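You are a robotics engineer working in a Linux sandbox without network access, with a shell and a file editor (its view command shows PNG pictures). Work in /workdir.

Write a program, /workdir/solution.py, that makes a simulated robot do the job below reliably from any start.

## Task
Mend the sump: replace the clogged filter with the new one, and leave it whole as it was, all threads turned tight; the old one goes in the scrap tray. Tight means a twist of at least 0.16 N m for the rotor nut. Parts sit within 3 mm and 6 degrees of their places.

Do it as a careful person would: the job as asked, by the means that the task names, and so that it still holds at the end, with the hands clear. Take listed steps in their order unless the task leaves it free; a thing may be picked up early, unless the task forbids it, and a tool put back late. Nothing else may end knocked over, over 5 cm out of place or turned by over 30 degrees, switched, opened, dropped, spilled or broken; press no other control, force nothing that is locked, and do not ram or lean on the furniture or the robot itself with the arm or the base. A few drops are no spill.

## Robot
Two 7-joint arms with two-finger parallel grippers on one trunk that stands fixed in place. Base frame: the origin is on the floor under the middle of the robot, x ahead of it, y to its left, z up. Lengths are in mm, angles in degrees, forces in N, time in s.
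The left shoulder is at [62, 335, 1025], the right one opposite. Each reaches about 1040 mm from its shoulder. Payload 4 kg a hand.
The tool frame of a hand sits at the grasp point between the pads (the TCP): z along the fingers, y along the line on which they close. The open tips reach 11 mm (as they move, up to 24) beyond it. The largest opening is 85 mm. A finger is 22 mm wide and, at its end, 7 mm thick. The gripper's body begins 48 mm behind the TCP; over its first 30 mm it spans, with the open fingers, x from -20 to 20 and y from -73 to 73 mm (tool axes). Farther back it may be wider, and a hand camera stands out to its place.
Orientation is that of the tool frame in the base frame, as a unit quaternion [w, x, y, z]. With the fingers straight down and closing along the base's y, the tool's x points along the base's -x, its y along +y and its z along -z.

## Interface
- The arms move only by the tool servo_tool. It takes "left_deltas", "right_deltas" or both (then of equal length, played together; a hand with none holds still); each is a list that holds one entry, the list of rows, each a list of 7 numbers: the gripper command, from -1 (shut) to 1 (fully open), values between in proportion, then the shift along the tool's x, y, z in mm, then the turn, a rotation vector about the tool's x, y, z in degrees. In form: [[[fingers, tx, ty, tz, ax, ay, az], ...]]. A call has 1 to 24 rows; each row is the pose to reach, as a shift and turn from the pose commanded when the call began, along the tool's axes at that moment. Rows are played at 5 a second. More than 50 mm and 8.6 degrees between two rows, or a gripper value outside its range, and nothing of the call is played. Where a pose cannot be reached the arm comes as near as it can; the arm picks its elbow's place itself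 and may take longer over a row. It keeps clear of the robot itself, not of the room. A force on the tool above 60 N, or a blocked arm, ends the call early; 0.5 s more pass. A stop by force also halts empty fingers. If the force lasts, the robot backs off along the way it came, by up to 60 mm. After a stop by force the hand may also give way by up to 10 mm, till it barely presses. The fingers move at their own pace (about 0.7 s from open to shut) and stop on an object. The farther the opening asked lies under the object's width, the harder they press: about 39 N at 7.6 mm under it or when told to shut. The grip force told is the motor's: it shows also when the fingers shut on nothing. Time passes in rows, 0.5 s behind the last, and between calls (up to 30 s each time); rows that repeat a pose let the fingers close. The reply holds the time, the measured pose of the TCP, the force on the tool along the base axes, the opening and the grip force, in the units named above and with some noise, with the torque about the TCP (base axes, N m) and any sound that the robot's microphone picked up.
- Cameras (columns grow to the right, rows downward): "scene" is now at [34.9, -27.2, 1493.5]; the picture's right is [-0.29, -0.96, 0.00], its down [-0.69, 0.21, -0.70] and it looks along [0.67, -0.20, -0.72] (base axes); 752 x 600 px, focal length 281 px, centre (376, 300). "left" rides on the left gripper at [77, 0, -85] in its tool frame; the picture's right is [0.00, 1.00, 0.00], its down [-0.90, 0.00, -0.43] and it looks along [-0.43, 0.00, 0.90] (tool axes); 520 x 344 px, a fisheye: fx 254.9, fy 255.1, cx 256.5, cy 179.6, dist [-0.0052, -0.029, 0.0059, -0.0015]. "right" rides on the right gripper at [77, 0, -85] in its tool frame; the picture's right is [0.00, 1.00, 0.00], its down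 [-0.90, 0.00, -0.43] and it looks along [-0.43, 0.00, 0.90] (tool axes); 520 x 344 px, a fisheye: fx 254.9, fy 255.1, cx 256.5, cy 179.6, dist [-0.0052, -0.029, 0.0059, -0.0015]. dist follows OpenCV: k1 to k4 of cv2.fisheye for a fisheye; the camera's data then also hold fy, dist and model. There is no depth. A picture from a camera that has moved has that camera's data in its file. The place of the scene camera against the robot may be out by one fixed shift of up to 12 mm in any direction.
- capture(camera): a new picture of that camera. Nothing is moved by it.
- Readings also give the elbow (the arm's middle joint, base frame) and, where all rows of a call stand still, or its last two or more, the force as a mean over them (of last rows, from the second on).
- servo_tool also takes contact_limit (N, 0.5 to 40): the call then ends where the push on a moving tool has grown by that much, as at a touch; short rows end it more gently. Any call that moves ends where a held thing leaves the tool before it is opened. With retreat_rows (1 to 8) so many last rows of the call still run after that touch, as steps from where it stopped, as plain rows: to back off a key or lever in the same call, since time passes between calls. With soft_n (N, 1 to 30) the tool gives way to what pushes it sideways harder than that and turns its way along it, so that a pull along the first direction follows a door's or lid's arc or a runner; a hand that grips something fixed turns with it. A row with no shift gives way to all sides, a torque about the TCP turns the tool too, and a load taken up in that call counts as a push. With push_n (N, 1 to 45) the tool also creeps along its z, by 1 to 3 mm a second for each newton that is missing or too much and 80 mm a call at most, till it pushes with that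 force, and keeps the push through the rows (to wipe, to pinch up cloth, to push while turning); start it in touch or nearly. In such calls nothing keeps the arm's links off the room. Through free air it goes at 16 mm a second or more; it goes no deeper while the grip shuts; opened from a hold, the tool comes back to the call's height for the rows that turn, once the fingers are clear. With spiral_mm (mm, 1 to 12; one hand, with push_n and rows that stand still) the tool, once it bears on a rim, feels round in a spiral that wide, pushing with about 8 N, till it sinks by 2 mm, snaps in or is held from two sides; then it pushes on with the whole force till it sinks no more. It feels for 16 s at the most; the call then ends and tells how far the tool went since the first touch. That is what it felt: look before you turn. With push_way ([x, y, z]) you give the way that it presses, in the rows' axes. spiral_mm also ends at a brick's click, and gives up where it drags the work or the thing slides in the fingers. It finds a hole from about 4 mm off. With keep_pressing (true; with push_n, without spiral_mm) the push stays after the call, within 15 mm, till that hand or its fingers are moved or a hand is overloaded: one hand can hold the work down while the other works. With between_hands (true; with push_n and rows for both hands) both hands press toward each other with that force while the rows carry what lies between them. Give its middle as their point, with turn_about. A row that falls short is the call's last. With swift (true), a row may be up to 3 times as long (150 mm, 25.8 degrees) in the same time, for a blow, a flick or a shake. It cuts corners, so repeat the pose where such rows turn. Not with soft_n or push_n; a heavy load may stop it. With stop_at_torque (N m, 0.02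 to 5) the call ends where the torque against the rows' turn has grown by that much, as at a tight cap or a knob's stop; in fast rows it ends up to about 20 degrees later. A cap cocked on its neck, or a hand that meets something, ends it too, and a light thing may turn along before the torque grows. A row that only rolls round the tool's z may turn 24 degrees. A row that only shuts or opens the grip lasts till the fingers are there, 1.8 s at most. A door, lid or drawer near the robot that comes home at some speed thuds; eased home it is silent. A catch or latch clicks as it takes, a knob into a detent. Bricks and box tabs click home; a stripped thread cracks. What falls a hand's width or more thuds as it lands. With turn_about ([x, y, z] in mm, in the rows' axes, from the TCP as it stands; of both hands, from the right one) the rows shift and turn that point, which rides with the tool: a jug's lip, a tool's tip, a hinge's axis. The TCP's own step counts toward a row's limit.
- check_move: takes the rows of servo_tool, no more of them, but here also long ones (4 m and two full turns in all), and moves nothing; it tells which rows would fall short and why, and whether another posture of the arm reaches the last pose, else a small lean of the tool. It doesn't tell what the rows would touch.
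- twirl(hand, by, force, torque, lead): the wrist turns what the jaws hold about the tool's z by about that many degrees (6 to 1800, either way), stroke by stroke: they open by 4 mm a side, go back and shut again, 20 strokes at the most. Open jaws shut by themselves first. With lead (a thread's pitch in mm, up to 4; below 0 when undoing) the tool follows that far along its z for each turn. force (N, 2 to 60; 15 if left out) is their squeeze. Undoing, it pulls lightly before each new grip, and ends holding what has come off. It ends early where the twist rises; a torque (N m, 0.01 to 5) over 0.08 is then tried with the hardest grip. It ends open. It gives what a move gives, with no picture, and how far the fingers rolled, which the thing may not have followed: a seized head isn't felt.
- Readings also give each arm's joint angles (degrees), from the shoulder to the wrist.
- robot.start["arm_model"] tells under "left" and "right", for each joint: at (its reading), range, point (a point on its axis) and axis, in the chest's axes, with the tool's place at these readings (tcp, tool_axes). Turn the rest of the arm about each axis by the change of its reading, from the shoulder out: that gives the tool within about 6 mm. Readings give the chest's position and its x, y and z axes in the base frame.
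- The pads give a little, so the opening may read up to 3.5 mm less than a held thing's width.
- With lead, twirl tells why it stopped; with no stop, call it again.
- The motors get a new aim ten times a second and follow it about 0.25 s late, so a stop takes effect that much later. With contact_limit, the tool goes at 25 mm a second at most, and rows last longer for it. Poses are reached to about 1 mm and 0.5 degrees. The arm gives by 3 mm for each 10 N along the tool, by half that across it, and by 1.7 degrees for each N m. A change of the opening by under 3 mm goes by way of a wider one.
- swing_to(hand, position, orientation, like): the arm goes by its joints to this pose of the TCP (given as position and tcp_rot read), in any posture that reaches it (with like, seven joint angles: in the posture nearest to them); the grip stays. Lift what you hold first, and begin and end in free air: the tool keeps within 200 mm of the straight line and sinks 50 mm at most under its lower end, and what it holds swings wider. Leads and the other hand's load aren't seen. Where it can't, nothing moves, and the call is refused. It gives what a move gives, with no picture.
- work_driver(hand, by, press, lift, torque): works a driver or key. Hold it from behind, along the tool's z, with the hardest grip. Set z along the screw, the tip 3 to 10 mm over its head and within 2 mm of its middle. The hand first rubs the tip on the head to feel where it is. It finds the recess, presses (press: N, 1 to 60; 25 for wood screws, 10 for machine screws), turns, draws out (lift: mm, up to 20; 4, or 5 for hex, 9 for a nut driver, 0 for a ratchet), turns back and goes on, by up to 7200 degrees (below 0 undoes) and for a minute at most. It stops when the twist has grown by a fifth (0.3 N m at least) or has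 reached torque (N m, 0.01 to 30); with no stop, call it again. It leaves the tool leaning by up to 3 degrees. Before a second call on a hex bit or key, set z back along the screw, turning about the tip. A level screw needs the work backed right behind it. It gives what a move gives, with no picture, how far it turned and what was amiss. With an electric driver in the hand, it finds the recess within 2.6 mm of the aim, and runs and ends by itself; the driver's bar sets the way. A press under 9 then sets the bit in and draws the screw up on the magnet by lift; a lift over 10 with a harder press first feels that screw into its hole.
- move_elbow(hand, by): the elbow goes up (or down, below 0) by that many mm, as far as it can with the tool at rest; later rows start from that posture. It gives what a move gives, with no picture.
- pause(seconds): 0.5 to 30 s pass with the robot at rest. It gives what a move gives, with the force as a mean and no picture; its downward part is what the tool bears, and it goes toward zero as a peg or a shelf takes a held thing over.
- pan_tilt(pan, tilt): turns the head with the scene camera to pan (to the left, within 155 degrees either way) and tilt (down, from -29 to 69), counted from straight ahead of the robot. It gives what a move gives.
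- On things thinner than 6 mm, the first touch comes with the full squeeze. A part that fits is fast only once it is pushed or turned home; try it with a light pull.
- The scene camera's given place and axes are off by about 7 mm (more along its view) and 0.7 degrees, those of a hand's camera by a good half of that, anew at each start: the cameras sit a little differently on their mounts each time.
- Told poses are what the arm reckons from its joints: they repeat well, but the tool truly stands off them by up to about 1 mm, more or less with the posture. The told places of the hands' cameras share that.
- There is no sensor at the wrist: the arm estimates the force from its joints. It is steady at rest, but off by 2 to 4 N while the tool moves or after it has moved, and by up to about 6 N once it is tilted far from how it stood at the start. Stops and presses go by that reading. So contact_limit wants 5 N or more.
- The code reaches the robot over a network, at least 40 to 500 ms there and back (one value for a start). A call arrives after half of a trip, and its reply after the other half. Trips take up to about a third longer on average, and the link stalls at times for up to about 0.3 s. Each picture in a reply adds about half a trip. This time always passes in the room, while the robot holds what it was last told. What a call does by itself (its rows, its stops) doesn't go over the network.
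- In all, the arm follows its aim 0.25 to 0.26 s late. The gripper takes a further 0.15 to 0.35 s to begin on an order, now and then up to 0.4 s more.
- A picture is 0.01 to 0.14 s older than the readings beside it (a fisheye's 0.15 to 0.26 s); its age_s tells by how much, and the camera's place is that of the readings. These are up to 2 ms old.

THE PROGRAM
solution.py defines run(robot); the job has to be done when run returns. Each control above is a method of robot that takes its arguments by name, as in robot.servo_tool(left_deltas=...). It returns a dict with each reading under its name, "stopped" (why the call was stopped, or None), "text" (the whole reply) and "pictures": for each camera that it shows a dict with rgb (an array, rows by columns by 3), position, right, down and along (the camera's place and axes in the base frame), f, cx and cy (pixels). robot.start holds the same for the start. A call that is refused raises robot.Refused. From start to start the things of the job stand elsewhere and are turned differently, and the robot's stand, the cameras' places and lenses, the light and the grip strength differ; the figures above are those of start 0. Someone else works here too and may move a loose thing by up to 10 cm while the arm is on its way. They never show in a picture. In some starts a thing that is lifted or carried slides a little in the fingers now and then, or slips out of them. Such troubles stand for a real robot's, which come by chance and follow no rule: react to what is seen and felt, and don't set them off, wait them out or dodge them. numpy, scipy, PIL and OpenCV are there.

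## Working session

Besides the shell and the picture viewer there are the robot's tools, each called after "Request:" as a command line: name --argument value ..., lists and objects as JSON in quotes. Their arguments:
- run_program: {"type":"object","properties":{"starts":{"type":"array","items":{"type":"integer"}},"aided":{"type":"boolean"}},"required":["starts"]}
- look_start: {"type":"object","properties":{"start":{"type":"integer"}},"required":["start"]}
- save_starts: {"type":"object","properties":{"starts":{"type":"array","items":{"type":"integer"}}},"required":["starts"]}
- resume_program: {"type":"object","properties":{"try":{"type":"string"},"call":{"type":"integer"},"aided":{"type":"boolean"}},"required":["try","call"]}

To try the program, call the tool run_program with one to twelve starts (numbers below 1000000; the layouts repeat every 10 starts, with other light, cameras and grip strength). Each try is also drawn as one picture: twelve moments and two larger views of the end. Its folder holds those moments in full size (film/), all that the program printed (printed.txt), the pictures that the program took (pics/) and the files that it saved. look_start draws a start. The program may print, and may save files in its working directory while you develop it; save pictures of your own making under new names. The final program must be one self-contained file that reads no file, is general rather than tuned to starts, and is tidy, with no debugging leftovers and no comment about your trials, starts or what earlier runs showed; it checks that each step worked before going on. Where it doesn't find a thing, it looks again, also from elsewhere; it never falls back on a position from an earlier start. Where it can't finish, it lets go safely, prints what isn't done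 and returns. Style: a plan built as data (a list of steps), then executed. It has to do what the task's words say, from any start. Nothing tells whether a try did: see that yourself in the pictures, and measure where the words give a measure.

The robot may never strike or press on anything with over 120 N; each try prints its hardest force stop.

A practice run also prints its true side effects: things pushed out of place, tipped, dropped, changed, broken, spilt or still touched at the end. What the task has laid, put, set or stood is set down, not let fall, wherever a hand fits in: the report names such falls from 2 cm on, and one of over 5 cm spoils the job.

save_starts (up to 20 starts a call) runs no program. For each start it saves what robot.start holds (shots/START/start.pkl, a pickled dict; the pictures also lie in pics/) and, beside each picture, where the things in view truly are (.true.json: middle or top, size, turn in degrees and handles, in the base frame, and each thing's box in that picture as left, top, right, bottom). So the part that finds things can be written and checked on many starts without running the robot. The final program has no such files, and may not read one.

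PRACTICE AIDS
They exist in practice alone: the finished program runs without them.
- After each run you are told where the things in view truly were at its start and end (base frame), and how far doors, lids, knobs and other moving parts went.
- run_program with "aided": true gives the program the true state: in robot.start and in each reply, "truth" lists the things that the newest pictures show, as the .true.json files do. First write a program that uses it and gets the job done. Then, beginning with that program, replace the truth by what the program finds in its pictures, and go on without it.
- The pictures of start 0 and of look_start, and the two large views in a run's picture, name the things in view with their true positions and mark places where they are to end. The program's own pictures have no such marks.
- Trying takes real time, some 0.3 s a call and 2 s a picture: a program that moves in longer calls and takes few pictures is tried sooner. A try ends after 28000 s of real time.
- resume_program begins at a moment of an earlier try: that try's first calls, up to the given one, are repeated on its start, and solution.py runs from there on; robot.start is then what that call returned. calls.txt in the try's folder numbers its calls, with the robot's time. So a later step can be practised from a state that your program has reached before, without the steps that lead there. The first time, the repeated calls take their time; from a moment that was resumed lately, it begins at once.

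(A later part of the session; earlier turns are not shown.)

```bash
cd /workdir && ls && cat mk.sh && cat sub.py && wc -l src/* && cat src/1_geometry.py src/2_models.py
```

```text
cal0.npy
dev.py
devtail.py
drop.py
dump.py
e1.py
geo.py
hl
lib0.py
m1.py
m2.py
meas.py
mk.sh
mont.py
moves.py
pics
runs
seestat.py
shots
solution.py
src
src_013
start0
sub.py
t1.py
t10.py
t11.py
t12.py
t13.py
t14.py
t15.py
t2.py
t3.py
t4.py
t4b.py
t5.py
t6.py
t6b.py
t7.py
t8.py
t9.py
tune.py
v
#!/bin/sh
cd /workdir; cat src/[1-9]_*.py > solution.py; [ "$1" = final ] || cat devtail.py "$@" >> solution.py; python3 -m py_compile solution.py && rm -rf __pycache__; wc -l solution.py
import glob
def sub(f,a,b):
    f=glob.glob('/workdir/src/%s_*.py'%f)[0] if len(str(f))==1 else f
    s=open(f).read(); assert s.count(a)==1,(f,s.count(a),a); open(f,'w').write(s.replace(a,b))
  260 src/1_geometry.py
  125 src/2_models.py
  381 src/3_vision.py
  131 src/4_arm.py
  235 src/5_bench.py
  101 src/6_mover.py
  223 src/7_scout.py
  296 src/8_job.py
 1752 total
"""Replace the clogged filter of a dishwasher sump.

The sump is taken apart from the top (nut, rotor, basket, strainer), the filters are
exchanged, and it is built up again.  Parts are found by fitting models of their outlines
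to the hand camera's pictures.  Lengths are in mm, angles in degrees, forces in N.
"""
import functools
import itertools
import math
from typing import NamedTuple

import cv2
import numpy as np
from scipy.ndimage import maximum_filter1d
from scipy.spatial.transform import Rotation

# ---------------------------------------------------------------- geometry

UP = np.array([0.0, 0.0, 1.0])
FINGERS_DOWN = np.diag([-1.0, 1.0, -1.0])


def rot(x=0.0, y=0.0, z=0.0):
    return Rotation.from_rotvec([x, y, z], degrees=True).as_matrix()


def rotvec(matrix):
    return Rotation.from_matrix(matrix).as_rotvec(degrees=True)


def unit(v):
    return v / (np.linalg.norm(v, axis=-1, keepdims=True) + 1e-12)


def wrap(angle):
    return (angle + 180.0) % 360.0 - 180.0


def length(v):
    return np.linalg.norm(v, axis=-1)


def bearing(v):
    return np.degrees(np.arctan2(v[..., 1], v[..., 0]))


def angle_between(a, b):
    return np.degrees(np.arccos(np.clip((unit(a) * unit(b)).sum(-1), -1.0, 1.0)))


def twist(R):
    """How much of a rotation is a turn about the z axis."""
    return np.degrees(np.arctan2(R[..., 1, 0] - R[..., 0, 1], R[..., 0, 0] + R[..., 1, 1]))


def swing(a, b):
    """Rotation vector of the shortest turn that takes direction a to direction b."""
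    return unit(np.cross(a, b)) * angle_between(a, b)


def ramp(value, zero, one):
    return np.clip((value - zero) / (one - zero), 0.0, 1.0)


class Pose:
    """A place and a rotation, or an array of them."""

    def __init__(self, p=(0.0, 0.0, 0.0), R=np.eye(3)):
        self.p, self.R = np.array(p, float), np.array(R, float)

    @staticmethod
    def stack(poses):
        return Pose([pose.p for pose in poses], [pose.R for pose in poses])

    def __getitem__(self, index):
        return Pose(self.p[index], self.R[index])

    def __matmul__(self, other):
        return Pose(self.p + (self.R @ other.p[..., None])[..., 0], self.R @ other.R)

    def __call__(self, points):
        shift = self.p[:, None] if self.p.ndim > 1 else self.p
        return np.asarray(points, float) @ np.swapaxes(self.R, -1, -2) + shift

    def inv(self):
        return Pose(-self.R.T @ self.p, self.R.T)

    def shifted(self, v):
        return Pose(self.p + v, self.R)

    def raised(self, dz):
        return self.shifted(np.multiply.outer(dz, UP))

    def backed(self, distance):
        return self.shifted(-distance * self.axis)

    def spun(self, angle):
        """The same pose, turned about its own z axis."""
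        return Pose(self.p, self.R @ rot(z=angle))

    def apart(self, other):
        """Distance and angle to another pose."""
        return length(other.p - self.p), length(rotvec(other.R @ self.R.T))

    @property
    def axis(self):
        return self.R[..., 2]

    @property
    def tilt(self):
        return angle_between(self.axis, UP)

    @property
    def yaw(self):
        return bearing(self.R[..., 0])


def circle(radius, z, x=0.0):
    """Points and tangents along a level circle."""
    a = np.linspace(0, 2 * np.pi, int(12 + 1.3 * radius), endpoint=False)
    return (np.c_[x + radius * np.cos(a), radius * np.sin(a), np.full(len(a), z)],
            np.c_[-np.sin(a), np.cos(a), np.zeros(len(a))])


def segment(a, b):
    """Points and tangents along a straight line."""
    a, b = np.array(a, float), np.array(b, float)
    n = max(1, round(0.9 * math.sqrt(np.linalg.norm(b - a))))
    return a + np.outer((np.arange(n) + 0.5) / n, b - a), np.tile(unit(b - a), (n, 1))


def polygon(corners, z):
    return [segment([*a, z], [*b, z]) for a, b in zip(corners, np.roll(corners, -1, 0))]


def rectangle(x0, x1, y0, y1):
    return np.array([[x0, y0], [x1, y0], [x1, y1], [x0, y1]], float)


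class Prism:
    """Convex solid: a counter-clockwise outline between two heights."""

    def __init__(self, corners, z0, z1):
        self.corners, self.z0, self.z1 = np.array(corners, float), z0, z1
        along = unit(np.roll(self.corners, -1, 0) - self.corners)
        self.normals = np.r_[np.c_[along[:, 1], -along[:, 0], 0 * along[:, 0]], [UP, -UP]]
        self.offsets = np.r_[(self.normals[:-2, :2] * self.corners).sum(1), z1, -z0]

    def gap(self, points):
        return (points @ self.normals.T - self.offsets).max(-1)

    def crosses(self, start, ends):
        """Which straight lines from start to the ends pass through the solid."""
        room = self.offsets - 0.2 - self.normals @ start
        rate = (ends - start) @ self.normals.T
        t = room / np.where(np.abs(rate) < 1e-9, 1e-9, rate)
        enter = np.where(rate <= -1e-9, t, 0.0).max(1)
        return enter < np.where(rate > -1e-9, t, 1.0).min(1)

    def edges(self, eye):
        if self.z1 - self.z0 < 2.5:
            return polygon(self.corners, self.z1 if eye[2] > self.z1 else self.z0)
        return (polygon(self.corners, self.z0) + polygon(self.corners, self.z1)
                + [segment([*c, self.z0], [*c, self.z1]) for c in self.corners])

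    def hull(self):
        rims = [e[0] for z in (self.z0, self.z1) for e in polygon(self.corners, z)]
        return np.concatenate(rims + [self.uprights(self.corners)])

    def filling(self, step):
        low, high = np.r_[self.corners.min(0), self.z0], np.r_[self.corners.max(0), self.z1]
        axes = map(np.linspace, low, high, 2 + ((high - low) // step).astype(int))
        grid = np.stack(np.meshgrid(*axes), -1).reshape(-1, 3)
        return grid[self.gap(grid) < 0.1]

    def uprights(self, corners):
        heights = np.linspace(self.z0, self.z1, 2 + int((self.z1 - self.z0) / 12))
        return np.array([[*c, z] for c in corners for z in heights])


class Cylinder(Prism):
    def __init__(self, radius, z0, z1, x=0.0):
        a = np.linspace(0, 2 * np.pi, 20, endpoint=False)
        super().__init__(np.c_[x + radius * np.cos(a), radius * np.sin(a)], z0, z1)
        self.radius, self.x = radius, x

    def edges(self, eye):
        lines = [circle(self.radius, z, self.x) for z in (self.z0, self.z1)]
        dx, dy = eye[0] - self.x, eye[1]
        if math.hypot(dx, dy) > 1.2 * self.radius:
            half = math.acos(self.radius / math.hypot(dx, dy))
            for a in (math.atan2(dy, dx) - half, math.atan2(dy, dx) + half):
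                xy = [self.x + self.radius * math.cos(a), self.radius * math.sin(a)]
                lines.append(segment([*xy, self.z0], [*xy, self.z1]))
        return lines

    def hull(self):
        rims = [circle(self.radius, z, self.x)[0] for z in (self.z0, self.z1)]
        return np.concatenate(rims + [self.uprights(self.corners[::4])])


def box(x0, x1, y0, y1, z0, z1):
    return Prism(rectangle(x0, x1, y0, y1), z0, z1)


class Shape:
    """A thing's solids, and the edges that a camera sees of it."""

    def __init__(self, solids, colour=None, marks=(), drawn=None, core=(), is_round=False):
        self.solids, self.colour, self.marks, self.is_round = solids, colour, list(marks), is_round
        self.drawn = solids if drawn is None else drawn
        self.hull = np.concatenate([s.hull() for s in solids])
        self.middle = (self.hull.min(0) + self.hull.max(0)) / 2
        self.radius = np.linalg.norm(self.hull - self.middle, axis=1).max()
        self.core = np.array(core if len(core) else [self.middle], float)
        self.sketches = {}

    @functools.lru_cache(None)
    def points(self, step):
        """Points all through the thing, at most a step apart."""
        return np.concatenate([self.hull] + [s.filling(step) for s in self.solids])

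    def gap(self, points):
        return np.min([s.gap(points) for s in self.solids], axis=0)

    def hides(self, eye, points):
        return np.any([s.crosses(eye, points) for s in self.solids], axis=0)

    def outline(self, eye):
        """Edge points in view of the eye, their tangents, and which lie on the silhouette.

        On the silhouette the tangents run counter-clockwise round the thing as the eye sees it.
        """
        lines = self.marks + [e for s in self.drawn for e in s.edges(eye)]
        points, tangents = (np.concatenate(part) for part in zip(*lines))
        seen = ~self.hides(eye, points)
        points, tangents = points[seen], tangents[seen]
        side = 1.5 * unit(np.cross(points - eye, tangents))
        right, left = (~self.hides(eye, eye + 4 * (points + s - eye)) for s in (side, -side))
        return points, np.where(left[:, None], -tangents, tangents), right ^ left

    def sketch(self, direction):
        """A sparse outline, kept for each coarse direction of view."""
        if direction not in self.sketches:
            points, tangents, outer = self.outline(
                self.middle + unit(np.array(direction, float)) * (150 + self.radius))
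            pick = np.unique(np.linspace(0, len(points) - 1, 56).astype(int))
            self.sketches[direction] = points[pick], tangents[pick], outer[pick]
        return self.sketches[direction]


def gap_between(a, pose_a, b, pose_b):
    """About how far two shapes are from touching; below 0 where they overlap."""
    rough = length(pose_a(a.middle) - pose_b(b.middle)) - a.radius - b.radius
    if rough > 30:
        return rough
    relative = pose_a.inv() @ pose_b
    return min(a.gap(relative(b.hull)).min(), b.gap(relative.inv()(a.hull)).min())


# ---------------------------------------------------------------- the hand

PAD_DEPTH = 8.0     # from the finger tips back to where the pads bear


def tip_reach(width):
    """How far the finger tips stand beyond the TCP at this opening."""
    return math.sqrt(57.0 ** 2 - (width / 2 - 5) ** 2) - 32.5


def finger_boxes(width):
    """The fingers in the tool frame, as (x0, x1, y0, y1, z0, z1)."""
    tip, y = tip_reach(width), width / 2
    spans = [(11, y, y + 7, tip - 20, tip), (11, y, y + 11, tip - 38, tip - 20),
             (16, y, y + 31, tip - 56, tip - 38), (20, 0, max(66, y + 31), -80, min(-40, tip - 56))]
    return [(-x, x, *sorted((s * y0, s * y1)), z0, z1) for x, y0, y1, z0, z1 in spans for s in (1, -1)]


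@functools.lru_cache(None)
def hand_shape(width):
    """The fingers, the hand camera and the wrist, in the tool frame."""
    return Shape([box(*b) for b in finger_boxes(width)]
                 + [box(40, 98, -22, 22, -130, -72), Cylinder(40, -150, -80), Cylinder(48, -360, -150)])


class Grip(NamedTuple):
    pose: Pose      # of the tool, in the frame of the part
    width: float
    lean: float     # from the part's axis


def grips_on(width, tip_z, azimuths, leans, x=0.0):
    """Grips across a part's axis whose finger tips end at tip_z; leans over 90 come from below."""
    grips = []
    for azimuth, lean, side in itertools.product(azimuths, leans, (1, -1)):
        if side > 0 or lean % 180:
            R = rot(z=azimuth) @ rot(y=side * lean) @ FINGERS_DOWN
            dip = PAD_DEPTH * abs(R[2, 2]) + 11 * abs(R[2, 0])
            pads = Pose((x, 0, tip_z + (dip if lean <= 90 else -dip)), R)
            grips.append(Grip(pads.backed(tip_reach(width) - PAD_DEPTH), width, lean))
    return grips


# ---------------------------------------------------------------- the things of the job

class Part:
    """A loose thing.  Its frame is at the middle of its foot, with z up as it is built in."""

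    def __init__(self, name, shape, rests, seat=(0, 0, 0), entry=0.0, grips=(), exposed=None, token=None):
        self.name, self.shape = name, shape
        self.rests = rests                  # tilts at which it can lie on something level
        self.seat = Pose(seat)              # its place in the frame of the sump
        self.entry = entry                  # height over that place at which it enters the sump
        self.grips = grips
        self.exposed = exposed or shape     # what can be seen of it when it is built in
        self.token = token                  # a detail that tells it from things of like outline


POST_X, WELL_X, FLOOR_Z, PLATE_Z, RIM_Z, STUD_Z = 45.0, -45.0, 50.0, 71.2, 73.0, 139.0
TRAY_FLOOR = 4.0
ROTOR_ARM = np.array([[13, -16.6], [138, -10.7], [138, 10.7], [13, 16.6]])
STRAINER_TAB = box(0, 10, -20, 20, 2.2, 21)
ALL_ROUND = range(0, 360, 15)
FROM_ABOVE, FROM_BELOW = (0, 8, 16, 24, 32, 40, 50, 60, 70, 80, 90), (100, 115, 130, 145, 160, 180)


def filter_part(name, colour):
    shape = Shape([Cylinder(23.6, 0, 46), Cylinder(26, 46, 62.5)], colour, [circle(21, 62.5)],
                  core=[(0, 0, 12), (0, 0, 31), (0, 0, 50)], is_round=True)
    exposed = Shape([Cylinder(26, 46, 62.5)], colour, [circle(21, 62.5)],
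                    core=[(23, 0, 62), (-23, 0, 62), (0, 23, 62), (0, -23, 62)], is_round=True)
    grips = grips_on(52, 47, ALL_ROUND, FROM_ABOVE) + grips_on(48, 30, ALL_ROUND, FROM_BELOW)
    return Part(name, shape, [0, 90, 180], (WELL_X, 0, 6), 44, grips, exposed)


NUT = Part("rotor nut",
           Shape([Cylinder(9, 0, 5.5), Cylinder(15.8, 5.5, 17)], "orange",
                 [circle(4.1, 17), circle(4.1, 0)], core=[(8, 0, 11), (-8, 0, 11)], is_round=True),
           [0, 90, 180], (POST_X, 0, 125), 14,
           grips_on(32, 5, ALL_ROUND, FROM_ABOVE) + grips_on(32, 14, ALL_ROUND, FROM_BELOW))
ROTOR = Part("spray rotor",
             Shape([Cylinder(21, 0, 22), Prism(ROTOR_ARM, 3, 18), Prism(-ROTOR_ARM, 3, 18)], "grey",
                   [circle(6.3, 22)], core=[(x, 0, 12) for x in (-120, -75, -35, 35, 75, 120)]),
             [0], (POST_X, 0, 102), 37, grips_on(42, 4, (0, 180), FROM_ABOVE[:6]))
ROTOR_ARM_GRIPS = [grip for x in (-70, 70) for grip in grips_on(28, 5, (0, 180), FROM_ABOVE[:3], x)]
BASKET = Part("blue basket",
              Shape([Cylinder(17.6, 0, 39.7), Cylinder(27.2, 39.7, 42.5), Cylinder(12.2, 42.5, 61)],
                    "blue", core=[(0, 0, 10), (0, 0, 35), (0, 0, 52)], is_round=True),
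              [0, 77, 180], (WELL_X, 0, 32), 38.5,
              grips_on(26, 44, ALL_ROUND, FROM_ABOVE) + grips_on(36, 28, ALL_ROUND, FROM_BELOW),
              Shape([Cylinder(27.2, 39.7, 42.5), Cylinder(12.2, 42.5, 61)], "blue", is_round=True))
STRAINER = Part("flat strainer",
                Shape([box(-96, 96, -60, 60, 0, 2.2), STRAINER_TAB], "grey",
                      [circle(21, 2.2, WELL_X), circle(10.8, 2.2, POST_X)],
                      core=[(x, y, 1) for x in (-80, 0, 80) for y in (-45, 45)]),
                [0], (0, 0, 69), 70,
                grips_on(40, 4, (0, 180), FROM_ABOVE[:4], 5) + grips_on(10, 4, (90, 270), FROM_ABOVE[:6], 5),
                token=Shape([STRAINER_TAB]))
OLD_FILTER = filter_part("clogged filter", "brown")
NEW_FILTER = filter_part("new filter", "grey")
TRAY = Part("scrap tray",
            Shape([box(-65, 65, -55, 55, 0, TRAY_FLOOR)]
                  + [box(x - 1.5, x + 1.5, -55, 55, 0, 35) for x in (-63.5, 63.5)]
                  + [box(-65, 65, y - 1.5, y + 1.5, 0, 35) for y in (-53.5, 53.5)], "red",
                  drawn=[box(-64, 64, -54, 54, 0, 35)],
                  core=[(x, y, 20) for x in (-45, 45) for y in (-35, 35)]), [0])
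LEAFLET = Part("leaflet",
               Shape([box(-210, 210, -148, 148, 0, 2)], "grey",
                     core=[(x, y, 1) for x in (-190, 0, 190) for y in (-138, 138)]), [63])

HOUSING = Shape(
    [box(-100, 100, -64, 64, 0, FLOOR_Z), box(-60, 45, 64, 106, 0, FLOOR_Z), box(-122, 122, -10, 10, 0, 8),
     Cylinder(10, FLOOR_Z, 102, POST_X), Cylinder(6, 102, 125, POST_X), Cylinder(4, 125, STUD_Z, POST_X)]
    + [box(x - 5, x + 5, -64, 64, FLOOR_Z, RIM_Z) for x in (-95, 95)]
    + [box(-100, 100, y - 5, y + 5, FLOOR_Z, RIM_Z) for y in (-59, 59)])
WHOLE_SUMP = Shape(
    [box(-100, 100, -64, 64, 0, PLATE_Z), Cylinder(21, 102, 124, POST_X),
     Cylinder(15.8, 130.5, 142, POST_X), Cylinder(27.2, 71.7, 74.5, WELL_X),
     Cylinder(12.2, 74.5, 93, WELL_X)],
    marks=[circle(4.1, 142, POST_X)] + polygon(rectangle(-96, 96, -60, 60), PLATE_Z)
    + polygon(rectangle(-100, 100, -64, 64), RIM_Z))
WHOLE_SUMP.drawn = WHOLE_SUMP.solids[1:]
NUT_MIDDLE = NUT.seat((0, 0, 11))
```

```bash
cd /workdir && cat src/3_vision.py
```

```text
# ---------------------------------------------------------------- vision

TABLE_CHROMA = np.array([-0.19, -0.135])       # log(R/G), log(B/G) of the bench top
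FREE = (30.0, 30.0, 30.0, 30.0, 30.0, 30.0)    # leeway of a fit: shifts along and turns about x, y, z
LEVEL = (30.0, 30.0, 0.3, 0.0, 0.0, 30.0)


def chroma(rgb):
    logs = np.log(cv2.GaussianBlur(rgb.astype(np.float32), (0, 0), 1.0) + 6)
    return logs[..., [0, 2]] - logs[..., [1]]


def vivid(colours):
    """The colours, with hue counting for more than brightness."""
    mean = colours.mean(-1, keepdims=True)
    return mean * np.float32(0.58) + (colours - mean) * np.float32(1.5)


def colour_cast(rgb):
    """The camera's colour cast, judged by the green bench top."""
    ab = chroma(rgb)
    green = (ab.sum(-1) < -0.2) & (ab.max(-1) < 0.03) & (rgb[..., 1] > 45)
    return np.median(ab[green], axis=0) - TABLE_CHROMA if green.sum() > 500 else np.zeros(2)


def camera_pose(picture):
    axes = np.array([picture["right"], picture["down"], picture["along"]], float).T
    return Pose(picture["position"], Rotation.from_matrix(axes).as_matrix())


class View:
    """A picture with its camera, and the maps that outlines are scored on."""

    def __init__(self, picture, cast):
        self.rgb = np.asarray(picture["rgb"])
        self.told = self.camera = camera_pose(picture)
        self.focal = np.array([picture["f"], picture.get("fy", picture["f"])])
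        self.centre = np.array([picture["cx"], picture["cy"]])
        self.dist = picture.get("dist") if picture.get("model") == "fisheye" else None
        self.chroma = chroma(self.rgb) - np.float32(cast)
        self.smooth = cv2.GaussianBlur(self.rgb.astype(np.float32), (0, 0), 0.7) + 18
        self.tone = vivid(np.log(self.smooth))
        self.usable = np.zeros(self.rgb.shape[:2], np.uint8)
        self.usable[3:-3, 3:-3] = 1
        if self.dist is not None:
            rows, columns = np.indices(self.usable.shape)
            self.usable[np.hypot(columns - self.centre[0], rows - self.centre[1]) > 1.02 * self.focal[0]] = 0
        self.hand, self.maps = None, {}

    def blank(self, image, points, border):
        """Clear the patch of the image that the points span."""
        hull = cv2.convexHull(self.project(points).round().astype(np.int32))
        cv2.fillConvexPoly(image, hull, 0)
        cv2.polylines(image, [hull], True, 0, 2 * border - 1)

    def mask(self, points, border=2):
        self.blank(self.usable, points, border)
        self.maps = {}

    def mask_fingers(self, width):
        for b in finger_boxes(width):
            corners = self.hand(list(itertools.product(b[0:2], b[2:4], b[4:6])))
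            self.mask((corners[:, None] + corners[None]).reshape(-1, 3) / 2)

    def project(self, points):
        q = (points - self.camera.p) @ self.camera.R
        if self.dist is None:
            return q[..., :2] / np.maximum(q[..., 2:], 1.0) * self.focal + self.centre
        r = np.hypot(q[..., 0], q[..., 1]) + 1e-9
        t = np.minimum(np.arctan2(r, q[..., 2]), 1.6)
        return q[..., :2] * (t * self.distortion(t) / r)[..., None] * self.focal + self.centre

    def distortion(self, t):
        t2, k = t * t, self.dist
        return 1 + t2 * (k[0] + t2 * (k[1] + t2 * (k[2] + t2 * k[3])))

    def ray(self, pixel):
        m = (np.asarray(pixel, float) - self.centre) / self.focal
        if self.dist is not None:
            t = d = np.linalg.norm(m) + 1e-9
            for _ in range(10):
                t = d / self.distortion(t)
            m = m * math.tan(t) / d
        return unit(self.camera.R @ np.r_[m, 1.0])

    def on_level(self, pixel, z):
        ray = self.ray(pixel)
        return self.camera.p + ray * (z - self.camera.p[2]) / min(ray[2], -1e-3)

    def at(self, image, pixels):
        rows, columns = self.usable.shape
        return image[np.clip(pixels[..., 1] + 0.5, 0, rows - 1).astype(np.int32),
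                     np.clip(pixels[..., 0] + 0.5, 0, columns - 1).astype(np.int32)]

    def likeness(self, colour):
        """How much each pixel is of that colour, from 0 to 1."""
        if colour not in self.maps:
            a, b = self.chroma[..., 0], self.chroma[..., 1]
            lit = ramp(self.rgb[..., 1], 20, 35)
            self.maps[colour] = np.float32({
                "green": lambda: ramp(a + b, -0.14, -0.22) * ramp(np.maximum(a, b), 0.02, -0.04) * lit,
                "grey": lambda: ramp(np.hypot(a + 0.01, b - 0.05), 0.19, 0.12),
                "orange": lambda: ramp(a, 0.22, 0.36) * ramp(b + 0.3 * a, -0.02, -0.12),
                "red": lambda: ramp(a, 0.3, 0.5) * ramp(b + 0.3 * a, -0.05, 0.05),
                "blue": lambda: ramp(b - a, 0.24, 0.38) * ramp(b, 0.1, 0.2),
                "brown": lambda: ramp(a - b, 0.1, 0.22) * ramp(a, -0.02, 0.04) * ramp(a, 0.45, 0.3),
            }[colour]())
        return self.maps[colour]

    def blobs(self, colour, least=8):
        """Middles and areas of the patches of a colour, the largest first."""
        mask = np.uint8(self.likeness(colour) > 0.5) & self.usable
        _, _, stats, middles = cv2.connectedComponentsWithStats(mask)
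        found = [(m, s[cv2.CC_STAT_AREA]) for m, s in zip(middles[1:], stats[1:])]
        return sorted((f for f in found if f[1] >= least), key=lambda f: -f[1])

    def field(self, colour, blur):
        """Per pixel: the edges' direction (as a doubled angle), the colour's slope, and use."""
        if (colour, blur) not in self.maps:
            gx, gy = (cv2.Sobel(self.tone, cv2.CV_32F, dx, 1 - dx, scale=0.125) for dx in (1, 0))
            xx, yy, xy = (gx * gx).sum(-1), (gy * gy).sum(-1), (gx * gy).sum(-1)
            gain = np.tanh(np.sqrt(xx + yy) / 0.035) / (xx + yy + 1e-4) * self.usable
            edges = cv2.GaussianBlur(np.dstack([(xx - yy) * gain, 2 * xy * gain]), (0, 0), blur)
            edges *= math.hypot(1, blur / 1.5)
            edges /= np.maximum(1, np.linalg.norm(edges, axis=-1, keepdims=True))
            like = cv2.GaussianBlur(self.likeness(colour), (0, 0), blur)
            slope = [cv2.Sobel(like, cv2.CV_32F, dx, 1 - dx, scale=0.31 * math.hypot(blur, 1))
                     for dx in (1, 0)]
            self.maps[colour, blur] = np.dstack([edges, *slope, np.float32(self.usable)])
        return self.maps[colour, blur]

    def normals(self, points, tangents):
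        """Pixels of edge points and their normals; those of a silhouette point outward."""
        pixels = self.project(points)
        t = unit(self.project(points + 0.5 * tangents) - pixels)
        return pixels, np.stack([-t[..., 1], t[..., 0]], -1)

    def nearest_edges(self, pixels, normals, reach):
        """Distance along each normal to the likeliest edge in the picture, and its weight."""
        steps = np.arange(-reach - 1, reach + 1.01, 0.5)
        grid = np.float32(pixels[:, None] + normals[:, None] * steps[:, None])
        tone = cv2.remap(self.smooth, grid[..., 0], grid[..., 1], cv2.INTER_CUBIC)
        tone = vivid(tone / np.maximum(tone.mean(1, keepdims=True), 18))
        slope = np.linalg.norm(tone[:, 2:] - tone[:, :-2], axis=-1)
        before, here, after, steps = slope[:, :-2], slope[:, 1:-1], slope[:, 2:], steps[2:-2]
        merit = ((here >= before) & (here > after)) * np.minimum(here, 0.12) * np.exp(-(steps / reach) ** 2)
        best = np.arange(len(pixels)), merit.argmax(1)
        bend = np.minimum(before[best] - 2 * here[best] + after[best], -1e-6)
        offset = steps[best[1]] + np.clip(0.25 * (before[best] - after[best]) / bend, -0.25, 0.25)
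        return offset, (merit[best] > 0) * ramp(here[best], 0.015, 0.07)


def score_poses(shape, many, views, blur):
    """How well the shape's outline and colour match the views at each of many poses."""
    p, R = many.p, many.R
    total, weight = np.zeros(len(p)), np.zeros(len(p))
    for view in views:
        field, frames = view.field(shape.colour, blur), R
        eye = unit(np.einsum("nij,ni->nj", R, view.camera.p - p) - shape.middle)
        if shape.is_round:
            frames = R @ Rotation.from_rotvec(np.outer(np.arctan2(eye[:, 1], eye[:, 0]), UP)).as_matrix()
            eye = np.c_[np.hypot(eye[:, 0], eye[:, 1]), 0 * eye[:, 0], eye[:, 2]]
        keys, group = np.unique(np.round(eye * (9 if shape.is_round else 3)), axis=0, return_inverse=True)
        for k, key in enumerate(keys):
            members = np.flatnonzero(group.ravel() == k)
            points, tangents, outer = shape.sketch(tuple(key))
            for some in np.array_split(members, 1 + len(members) // 4000):
                turn = frames[some].transpose(0, 2, 1)
                pixels, normal = view.normals(points @ turn + p[some, None], tangents @ turn)
                c2, s2, gx, gy, use = np.moveaxis(view.at(field, pixels), -1, 0)
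                nx, ny = normal[..., 0], normal[..., 1]
                edge = (c2 * (nx * nx - ny * ny) + 2 * s2 * nx * ny) * use
                contrast = -(gx * nx + gy * ny) * use * outer
                total[some] += 0.6 * edge.mean(1) + 0.4 * contrast.sum(1) / max(1, outer.sum())
                weight[some] += use.mean(1)
    return total / np.maximum(weight, 0.5 * weight + 0.3 * len(views))


def colour_share(shape, many, views):
    """At each pose, the share of the shape's core that shows its colour."""
    total, weight = 0.0, 1e-6
    for view in views:
        pixels = view.project(many(shape.core))
        use = view.at(view.usable, pixels)
        like = cv2.dilate(view.likeness(shape.colour), np.ones((5, 5)))
        total, weight = total + (view.at(like, pixels) * use).sum(1), weight + use.sum(1)
    return total / weight


def edge_equations(shape, pose, view, reach):
    """Edge points of the shape, their pixel offsets from the picture's edges, and weights.

    Also gives how each offset changes as its point moves.
    """
    points, tangents, _ = shape.outline(pose.inv()(view.camera.p))
    points = pose(points)
    pixels, normals = view.normals(points, tangents @ pose.R.T)
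    keep = view.at(view.usable, pixels) > 0
    points, pixels, normals = points[keep], pixels[keep], normals[keep]
    if not len(points):
        return points, np.zeros(0), np.zeros(0), points
    offset, weight = view.nearest_edges(pixels, normals, reach)
    rate = np.stack([((view.project(points + d) - pixels) * normals).sum(1) for d in 0.1 * np.eye(3)], 1)
    return points, offset, weight / (1 + (offset / (0.25 * reach)) ** 2), rate / 0.1


def motion_rates(points, rate, pivot, frame):
    """Change of the offsets with shifts along, and turns about, the frame's axes."""
    return np.c_[rate @ frame, np.radians(np.cross(points - pivot, rate) @ frame)]


def moved(pose, step, pivot, frame):
    turn = rot(*(frame @ step[3:]))
    return Pose(pivot + turn @ (pose.p - pivot) + frame @ step[:3], turn @ pose.R)


def refine(shape, pose, views, leeway, frame=np.eye(3), pivot=None, reaches=(4, 3, 2.5, 2, 2)):
    """Fit the pose to the pictures' edges, within a leeway about the pivot."""
    pivot = pose(shape.middle) if pivot is None else pivot
    leeway, total, start = np.array(leeway, float), np.zeros(6), pose
    for reach in reaches:
        lhs, rhs = np.eye(6), -total
        for view in views:
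            points, offset, weight, rate = edge_equations(shape, pose, view, reach)
            J = motion_rates(points, rate, pivot, frame) * leeway
            lhs, rhs = lhs + J.T @ (J * weight[:, None]), rhs + J.T @ (offset * weight)
        total = total + np.linalg.solve(lhs, rhs)
        pose = moved(start, total * leeway, pivot, frame)
    return pose


def support(shape, pose, views):
    """The share of the shape's edges that the pictures show just where they should be."""
    found, count = 0.0, 0
    for view in views:
        _, offset, weight, _ = edge_equations(shape, pose, view, 4)
        found, count = found + (np.minimum(1, 3 * weight) * ramp(abs(offset), 1.6, 0.8)).sum(), count + len(offset)
    return found / max(count, 30)


def search(shape, many, views, spread, frame=np.eye(3), pivot=None, seeds=30):
    """Climb from the likeliest of many poses to where the outline matches best.

    spread: size of the first trial steps, along and about the frame's axes.
    pivot: the point of the shape that it is turned about.
    """
    many = many[colour_share(shape, many, views) > 0.55]
    if not len(many.p):
        return []
    many = many[np.argsort(-score_poses(shape, many, views, 4.0))[:seeds]]
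    n, trials, random = len(many.p), 24, np.random.default_rng(0)
    pivot = shape.middle if pivot is None else pivot
    for blur, size in ((4.0, 1.0), (4.0, 0.8), (2.5, 0.6), (2.5, 0.4), (1.3, 0.3), (1.3, 0.2), (1.3, 0.12)):
        steps = random.normal(size=(n * trials, 6)) * np.array(spread) * size
        steps *= random.random((n * trials, 6)) < 0.6
        steps[::trials] = 0
        many = many[np.repeat(np.arange(n), trials)]
        R = Rotation.from_rotvec(steps[:, 3:] @ frame.T, degrees=True).as_matrix() @ many.R
        many = Pose(many.p + (many.R - R) @ pivot + steps[:, :3] @ frame.T, R)
        scores = score_poses(shape, many, views, blur).reshape(n, trials)
        many, scores = many[np.arange(n) * trials + scores.argmax(1)], scores.max(1)
    return [many[i] for i in np.argsort(-scores)[:4]]


def merit(shape, pose, views):
    """How sure a fit is: about 0.4 for clutter, 0.7 or more for a thing in plain view."""
    return (0.6 * support(shape, pose, views) + 0.5 * score_poses(shape, pose[None], views, 1.3)[0]
            - 0.3 * (1 - colour_share(shape, pose[None], views)[0]))


def part_merit(part, pose, views, built_in=False):
    doubt = 0.35 * ramp(support(part.token, pose, views), 0.35, 0.2) if part.token else 0.0
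    return merit(part.exposed if built_in else part.shape, pose, views) - doubt


def resting_poses(part, tilt, level, places, step):
    """Poses of a part that lies at this tilt on a level surface, its middle over the places."""
    shape, lean = part.shape, rot(x=tilt)
    lift = level - (shape.hull @ lean.T)[:, 2].min()
    yaws = [0.0] if shape.is_round and tilt in (0, 180) else np.arange(0, 360, step)
    R = np.repeat([rot(z=yaw) @ lean for yaw in yaws], len(places), 0)
    return Pose(np.c_[np.tile(places, (len(yaws), 1)) - (R @ shape.middle)[:, :2], np.full(len(R), lift)], R)


def places_round(centre, radius, step):
    grid = np.mgrid[-radius:radius + 1:step, -radius:radius + 1:step].reshape(2, -1).T
    return grid[np.linalg.norm(grid, axis=1) <= radius] + np.asarray(centre)[:2]


def find_resting(part, views, level, places, tilts):
    """Likely poses of a part at rest on a level surface, each with its merit."""
    shape, found = part.shape, []
    on_top = np.c_[places, np.full(len(places), level + shape.middle[2])]
    near_colour = np.zeros(len(places), bool)
    for view in views:
        like = cv2.dilate(view.likeness(shape.colour) * view.usable, np.ones((15, 15)))
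        near_colour |= view.at(like, view.project(on_top)) > 0.5
    if near_colour.any():
        for tilt in tilts:
            step = min(20.0, 600.0 / shape.radius)
            many = resting_poses(part, tilt, level, places[near_colour], step)
            for pose in search(shape, many, views, (4, 4, 0, 0, 0, step / 2)):
                pose = refine(shape, pose, views, LEVEL)
                found.append((part_merit(part, pose, views), pose))
    return found


def best_of(fits):
    return max([(0.0, None), *fits], key=lambda fit: fit[0])


def find_in_hand(part, expected, pads, view):
    """The pose of a held part, which may have slid between the pads."""
    shape, frame = part.shape, view.hand.R
    slides = Pose.stack([moved(expected, np.array([x, 0, z, 0, turn, 0]), pads, frame)
                         for x in (-8, -4, 0, 4, 8) for z in range(-8, 21, 4) for turn in range(-40, 41, 5)])
    roll = 0 if shape.is_round else 3
    found = search(shape, slides, [view], (2, 0, 2, 0, 3, roll), frame, expected.inv()(pads))
    fits = [refine(shape, pose, [view], (2, 0.1, 2, 0.1, give, roll), frame, pads)
            for pose in [expected] + found for give in (0.1, 2)]
    return max(fits, key=lambda pose: merit(shape, pose, [view])
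               - ramp(np.array(expected.apart(pose)), 0, 7) @ [0.07, 0.13])


def turned_like(part, pose, other):
    """Of the poses that look alike, the one that is turned most like the other."""
    turn = twist(pose.R.T @ other.R)
    if part.shape.is_round:
        return pose.spun(turn)
    return pose.spun(180) if part is not STRAINER and abs(turn) > 90 else pose


def calibrate(views, sump, correction, reaches):
    """Fit the hand camera's mounting error and the sump's pose to several views at once."""
    leeway = np.array([5, 5, 5, 0.5, 0.5, 0.5, 20, 20, 20, 0, 0, 10.0])
    total = np.r_[correction.p, rotvec(correction.R), np.zeros(6)] / np.maximum(leeway, 1e-9)
    start = sump
    for reach in reaches:
        lhs, rhs = np.eye(12), -total
        for view in views:
            view.camera = view.told @ correction
            points, offset, weight, rate = edge_equations(WHOLE_SUMP, sump, view, reach)
            J = np.c_[-motion_rates(points, rate, view.camera.p, view.told.R),
                      motion_rates(points, rate, sump.p, np.eye(3))] * leeway
            lhs, rhs = lhs + J.T @ (J * weight[:, None]), rhs + J.T @ (offset * weight)
        total = total + np.linalg.solve(lhs, rhs)
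        step = total * leeway
        correction, sump = Pose(step[:3], rot(*step[3:6])), moved(start, step[6:], start.p, np.eye(3))
    for view in views:
        view.camera = view.told @ correction
    return sump, correction


def triangulate(views, pixels, trust=1e3):
    """The point that the pixels show and, with little trust in its place, the camera's shift."""
    rows, values = [np.c_[np.zeros((3, 3)), trust * np.eye(3)]], [np.zeros(3)]
    for view, pixel in zip(views, pixels):
        ray = view.ray(pixel)
        across = np.eye(3) - np.outer(ray, ray)
        rows.append(np.c_[across, -across @ view.camera.R])
        values.append(across @ view.camera.p)
    solution = np.linalg.lstsq(np.vstack(rows), np.concatenate(values), rcond=None)[0]
    return solution[:3], solution[3:]


def sumps_in(views):
    """Rough poses of the sump from two views: a nut-sized orange patch with blue beside it."""
    found = []
    for blobs in itertools.product(*(view.blobs("orange", 12)[:12] for view in views)):
        nut, _ = triangulate(views, [middle for middle, _ in blobs])
        scales = [length(nut - view.camera.p) / view.focal[0] for view in views]
        miss = sum(length(view.project(nut) - b[0]) * s for view, b, s in zip(views, blobs, scales))
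        sizes = np.array([2 * math.sqrt(b[1] / math.pi) * s for b, s in zip(blobs, scales)])
        to_nut = [nut - view.on_level(middle, nut[2] - 55) for view in views for middle, _ in view.blobs("blue", 12)]
        to_nut = [v for v in to_nut if abs(length(v[:2]) - (POST_X - WELL_X)) < 35]
        if miss < 40 and abs(sizes - 31).max() < 10 and to_nut:
            R = rot(z=bearing(to_nut[0]))
            found.append((abs(sizes - 31).sum() + 0.2 * miss, Pose(nut - R @ NUT_MIDDLE, R)))
    return [pose for _, pose in sorted(found, key=lambda f: f[0])]
```

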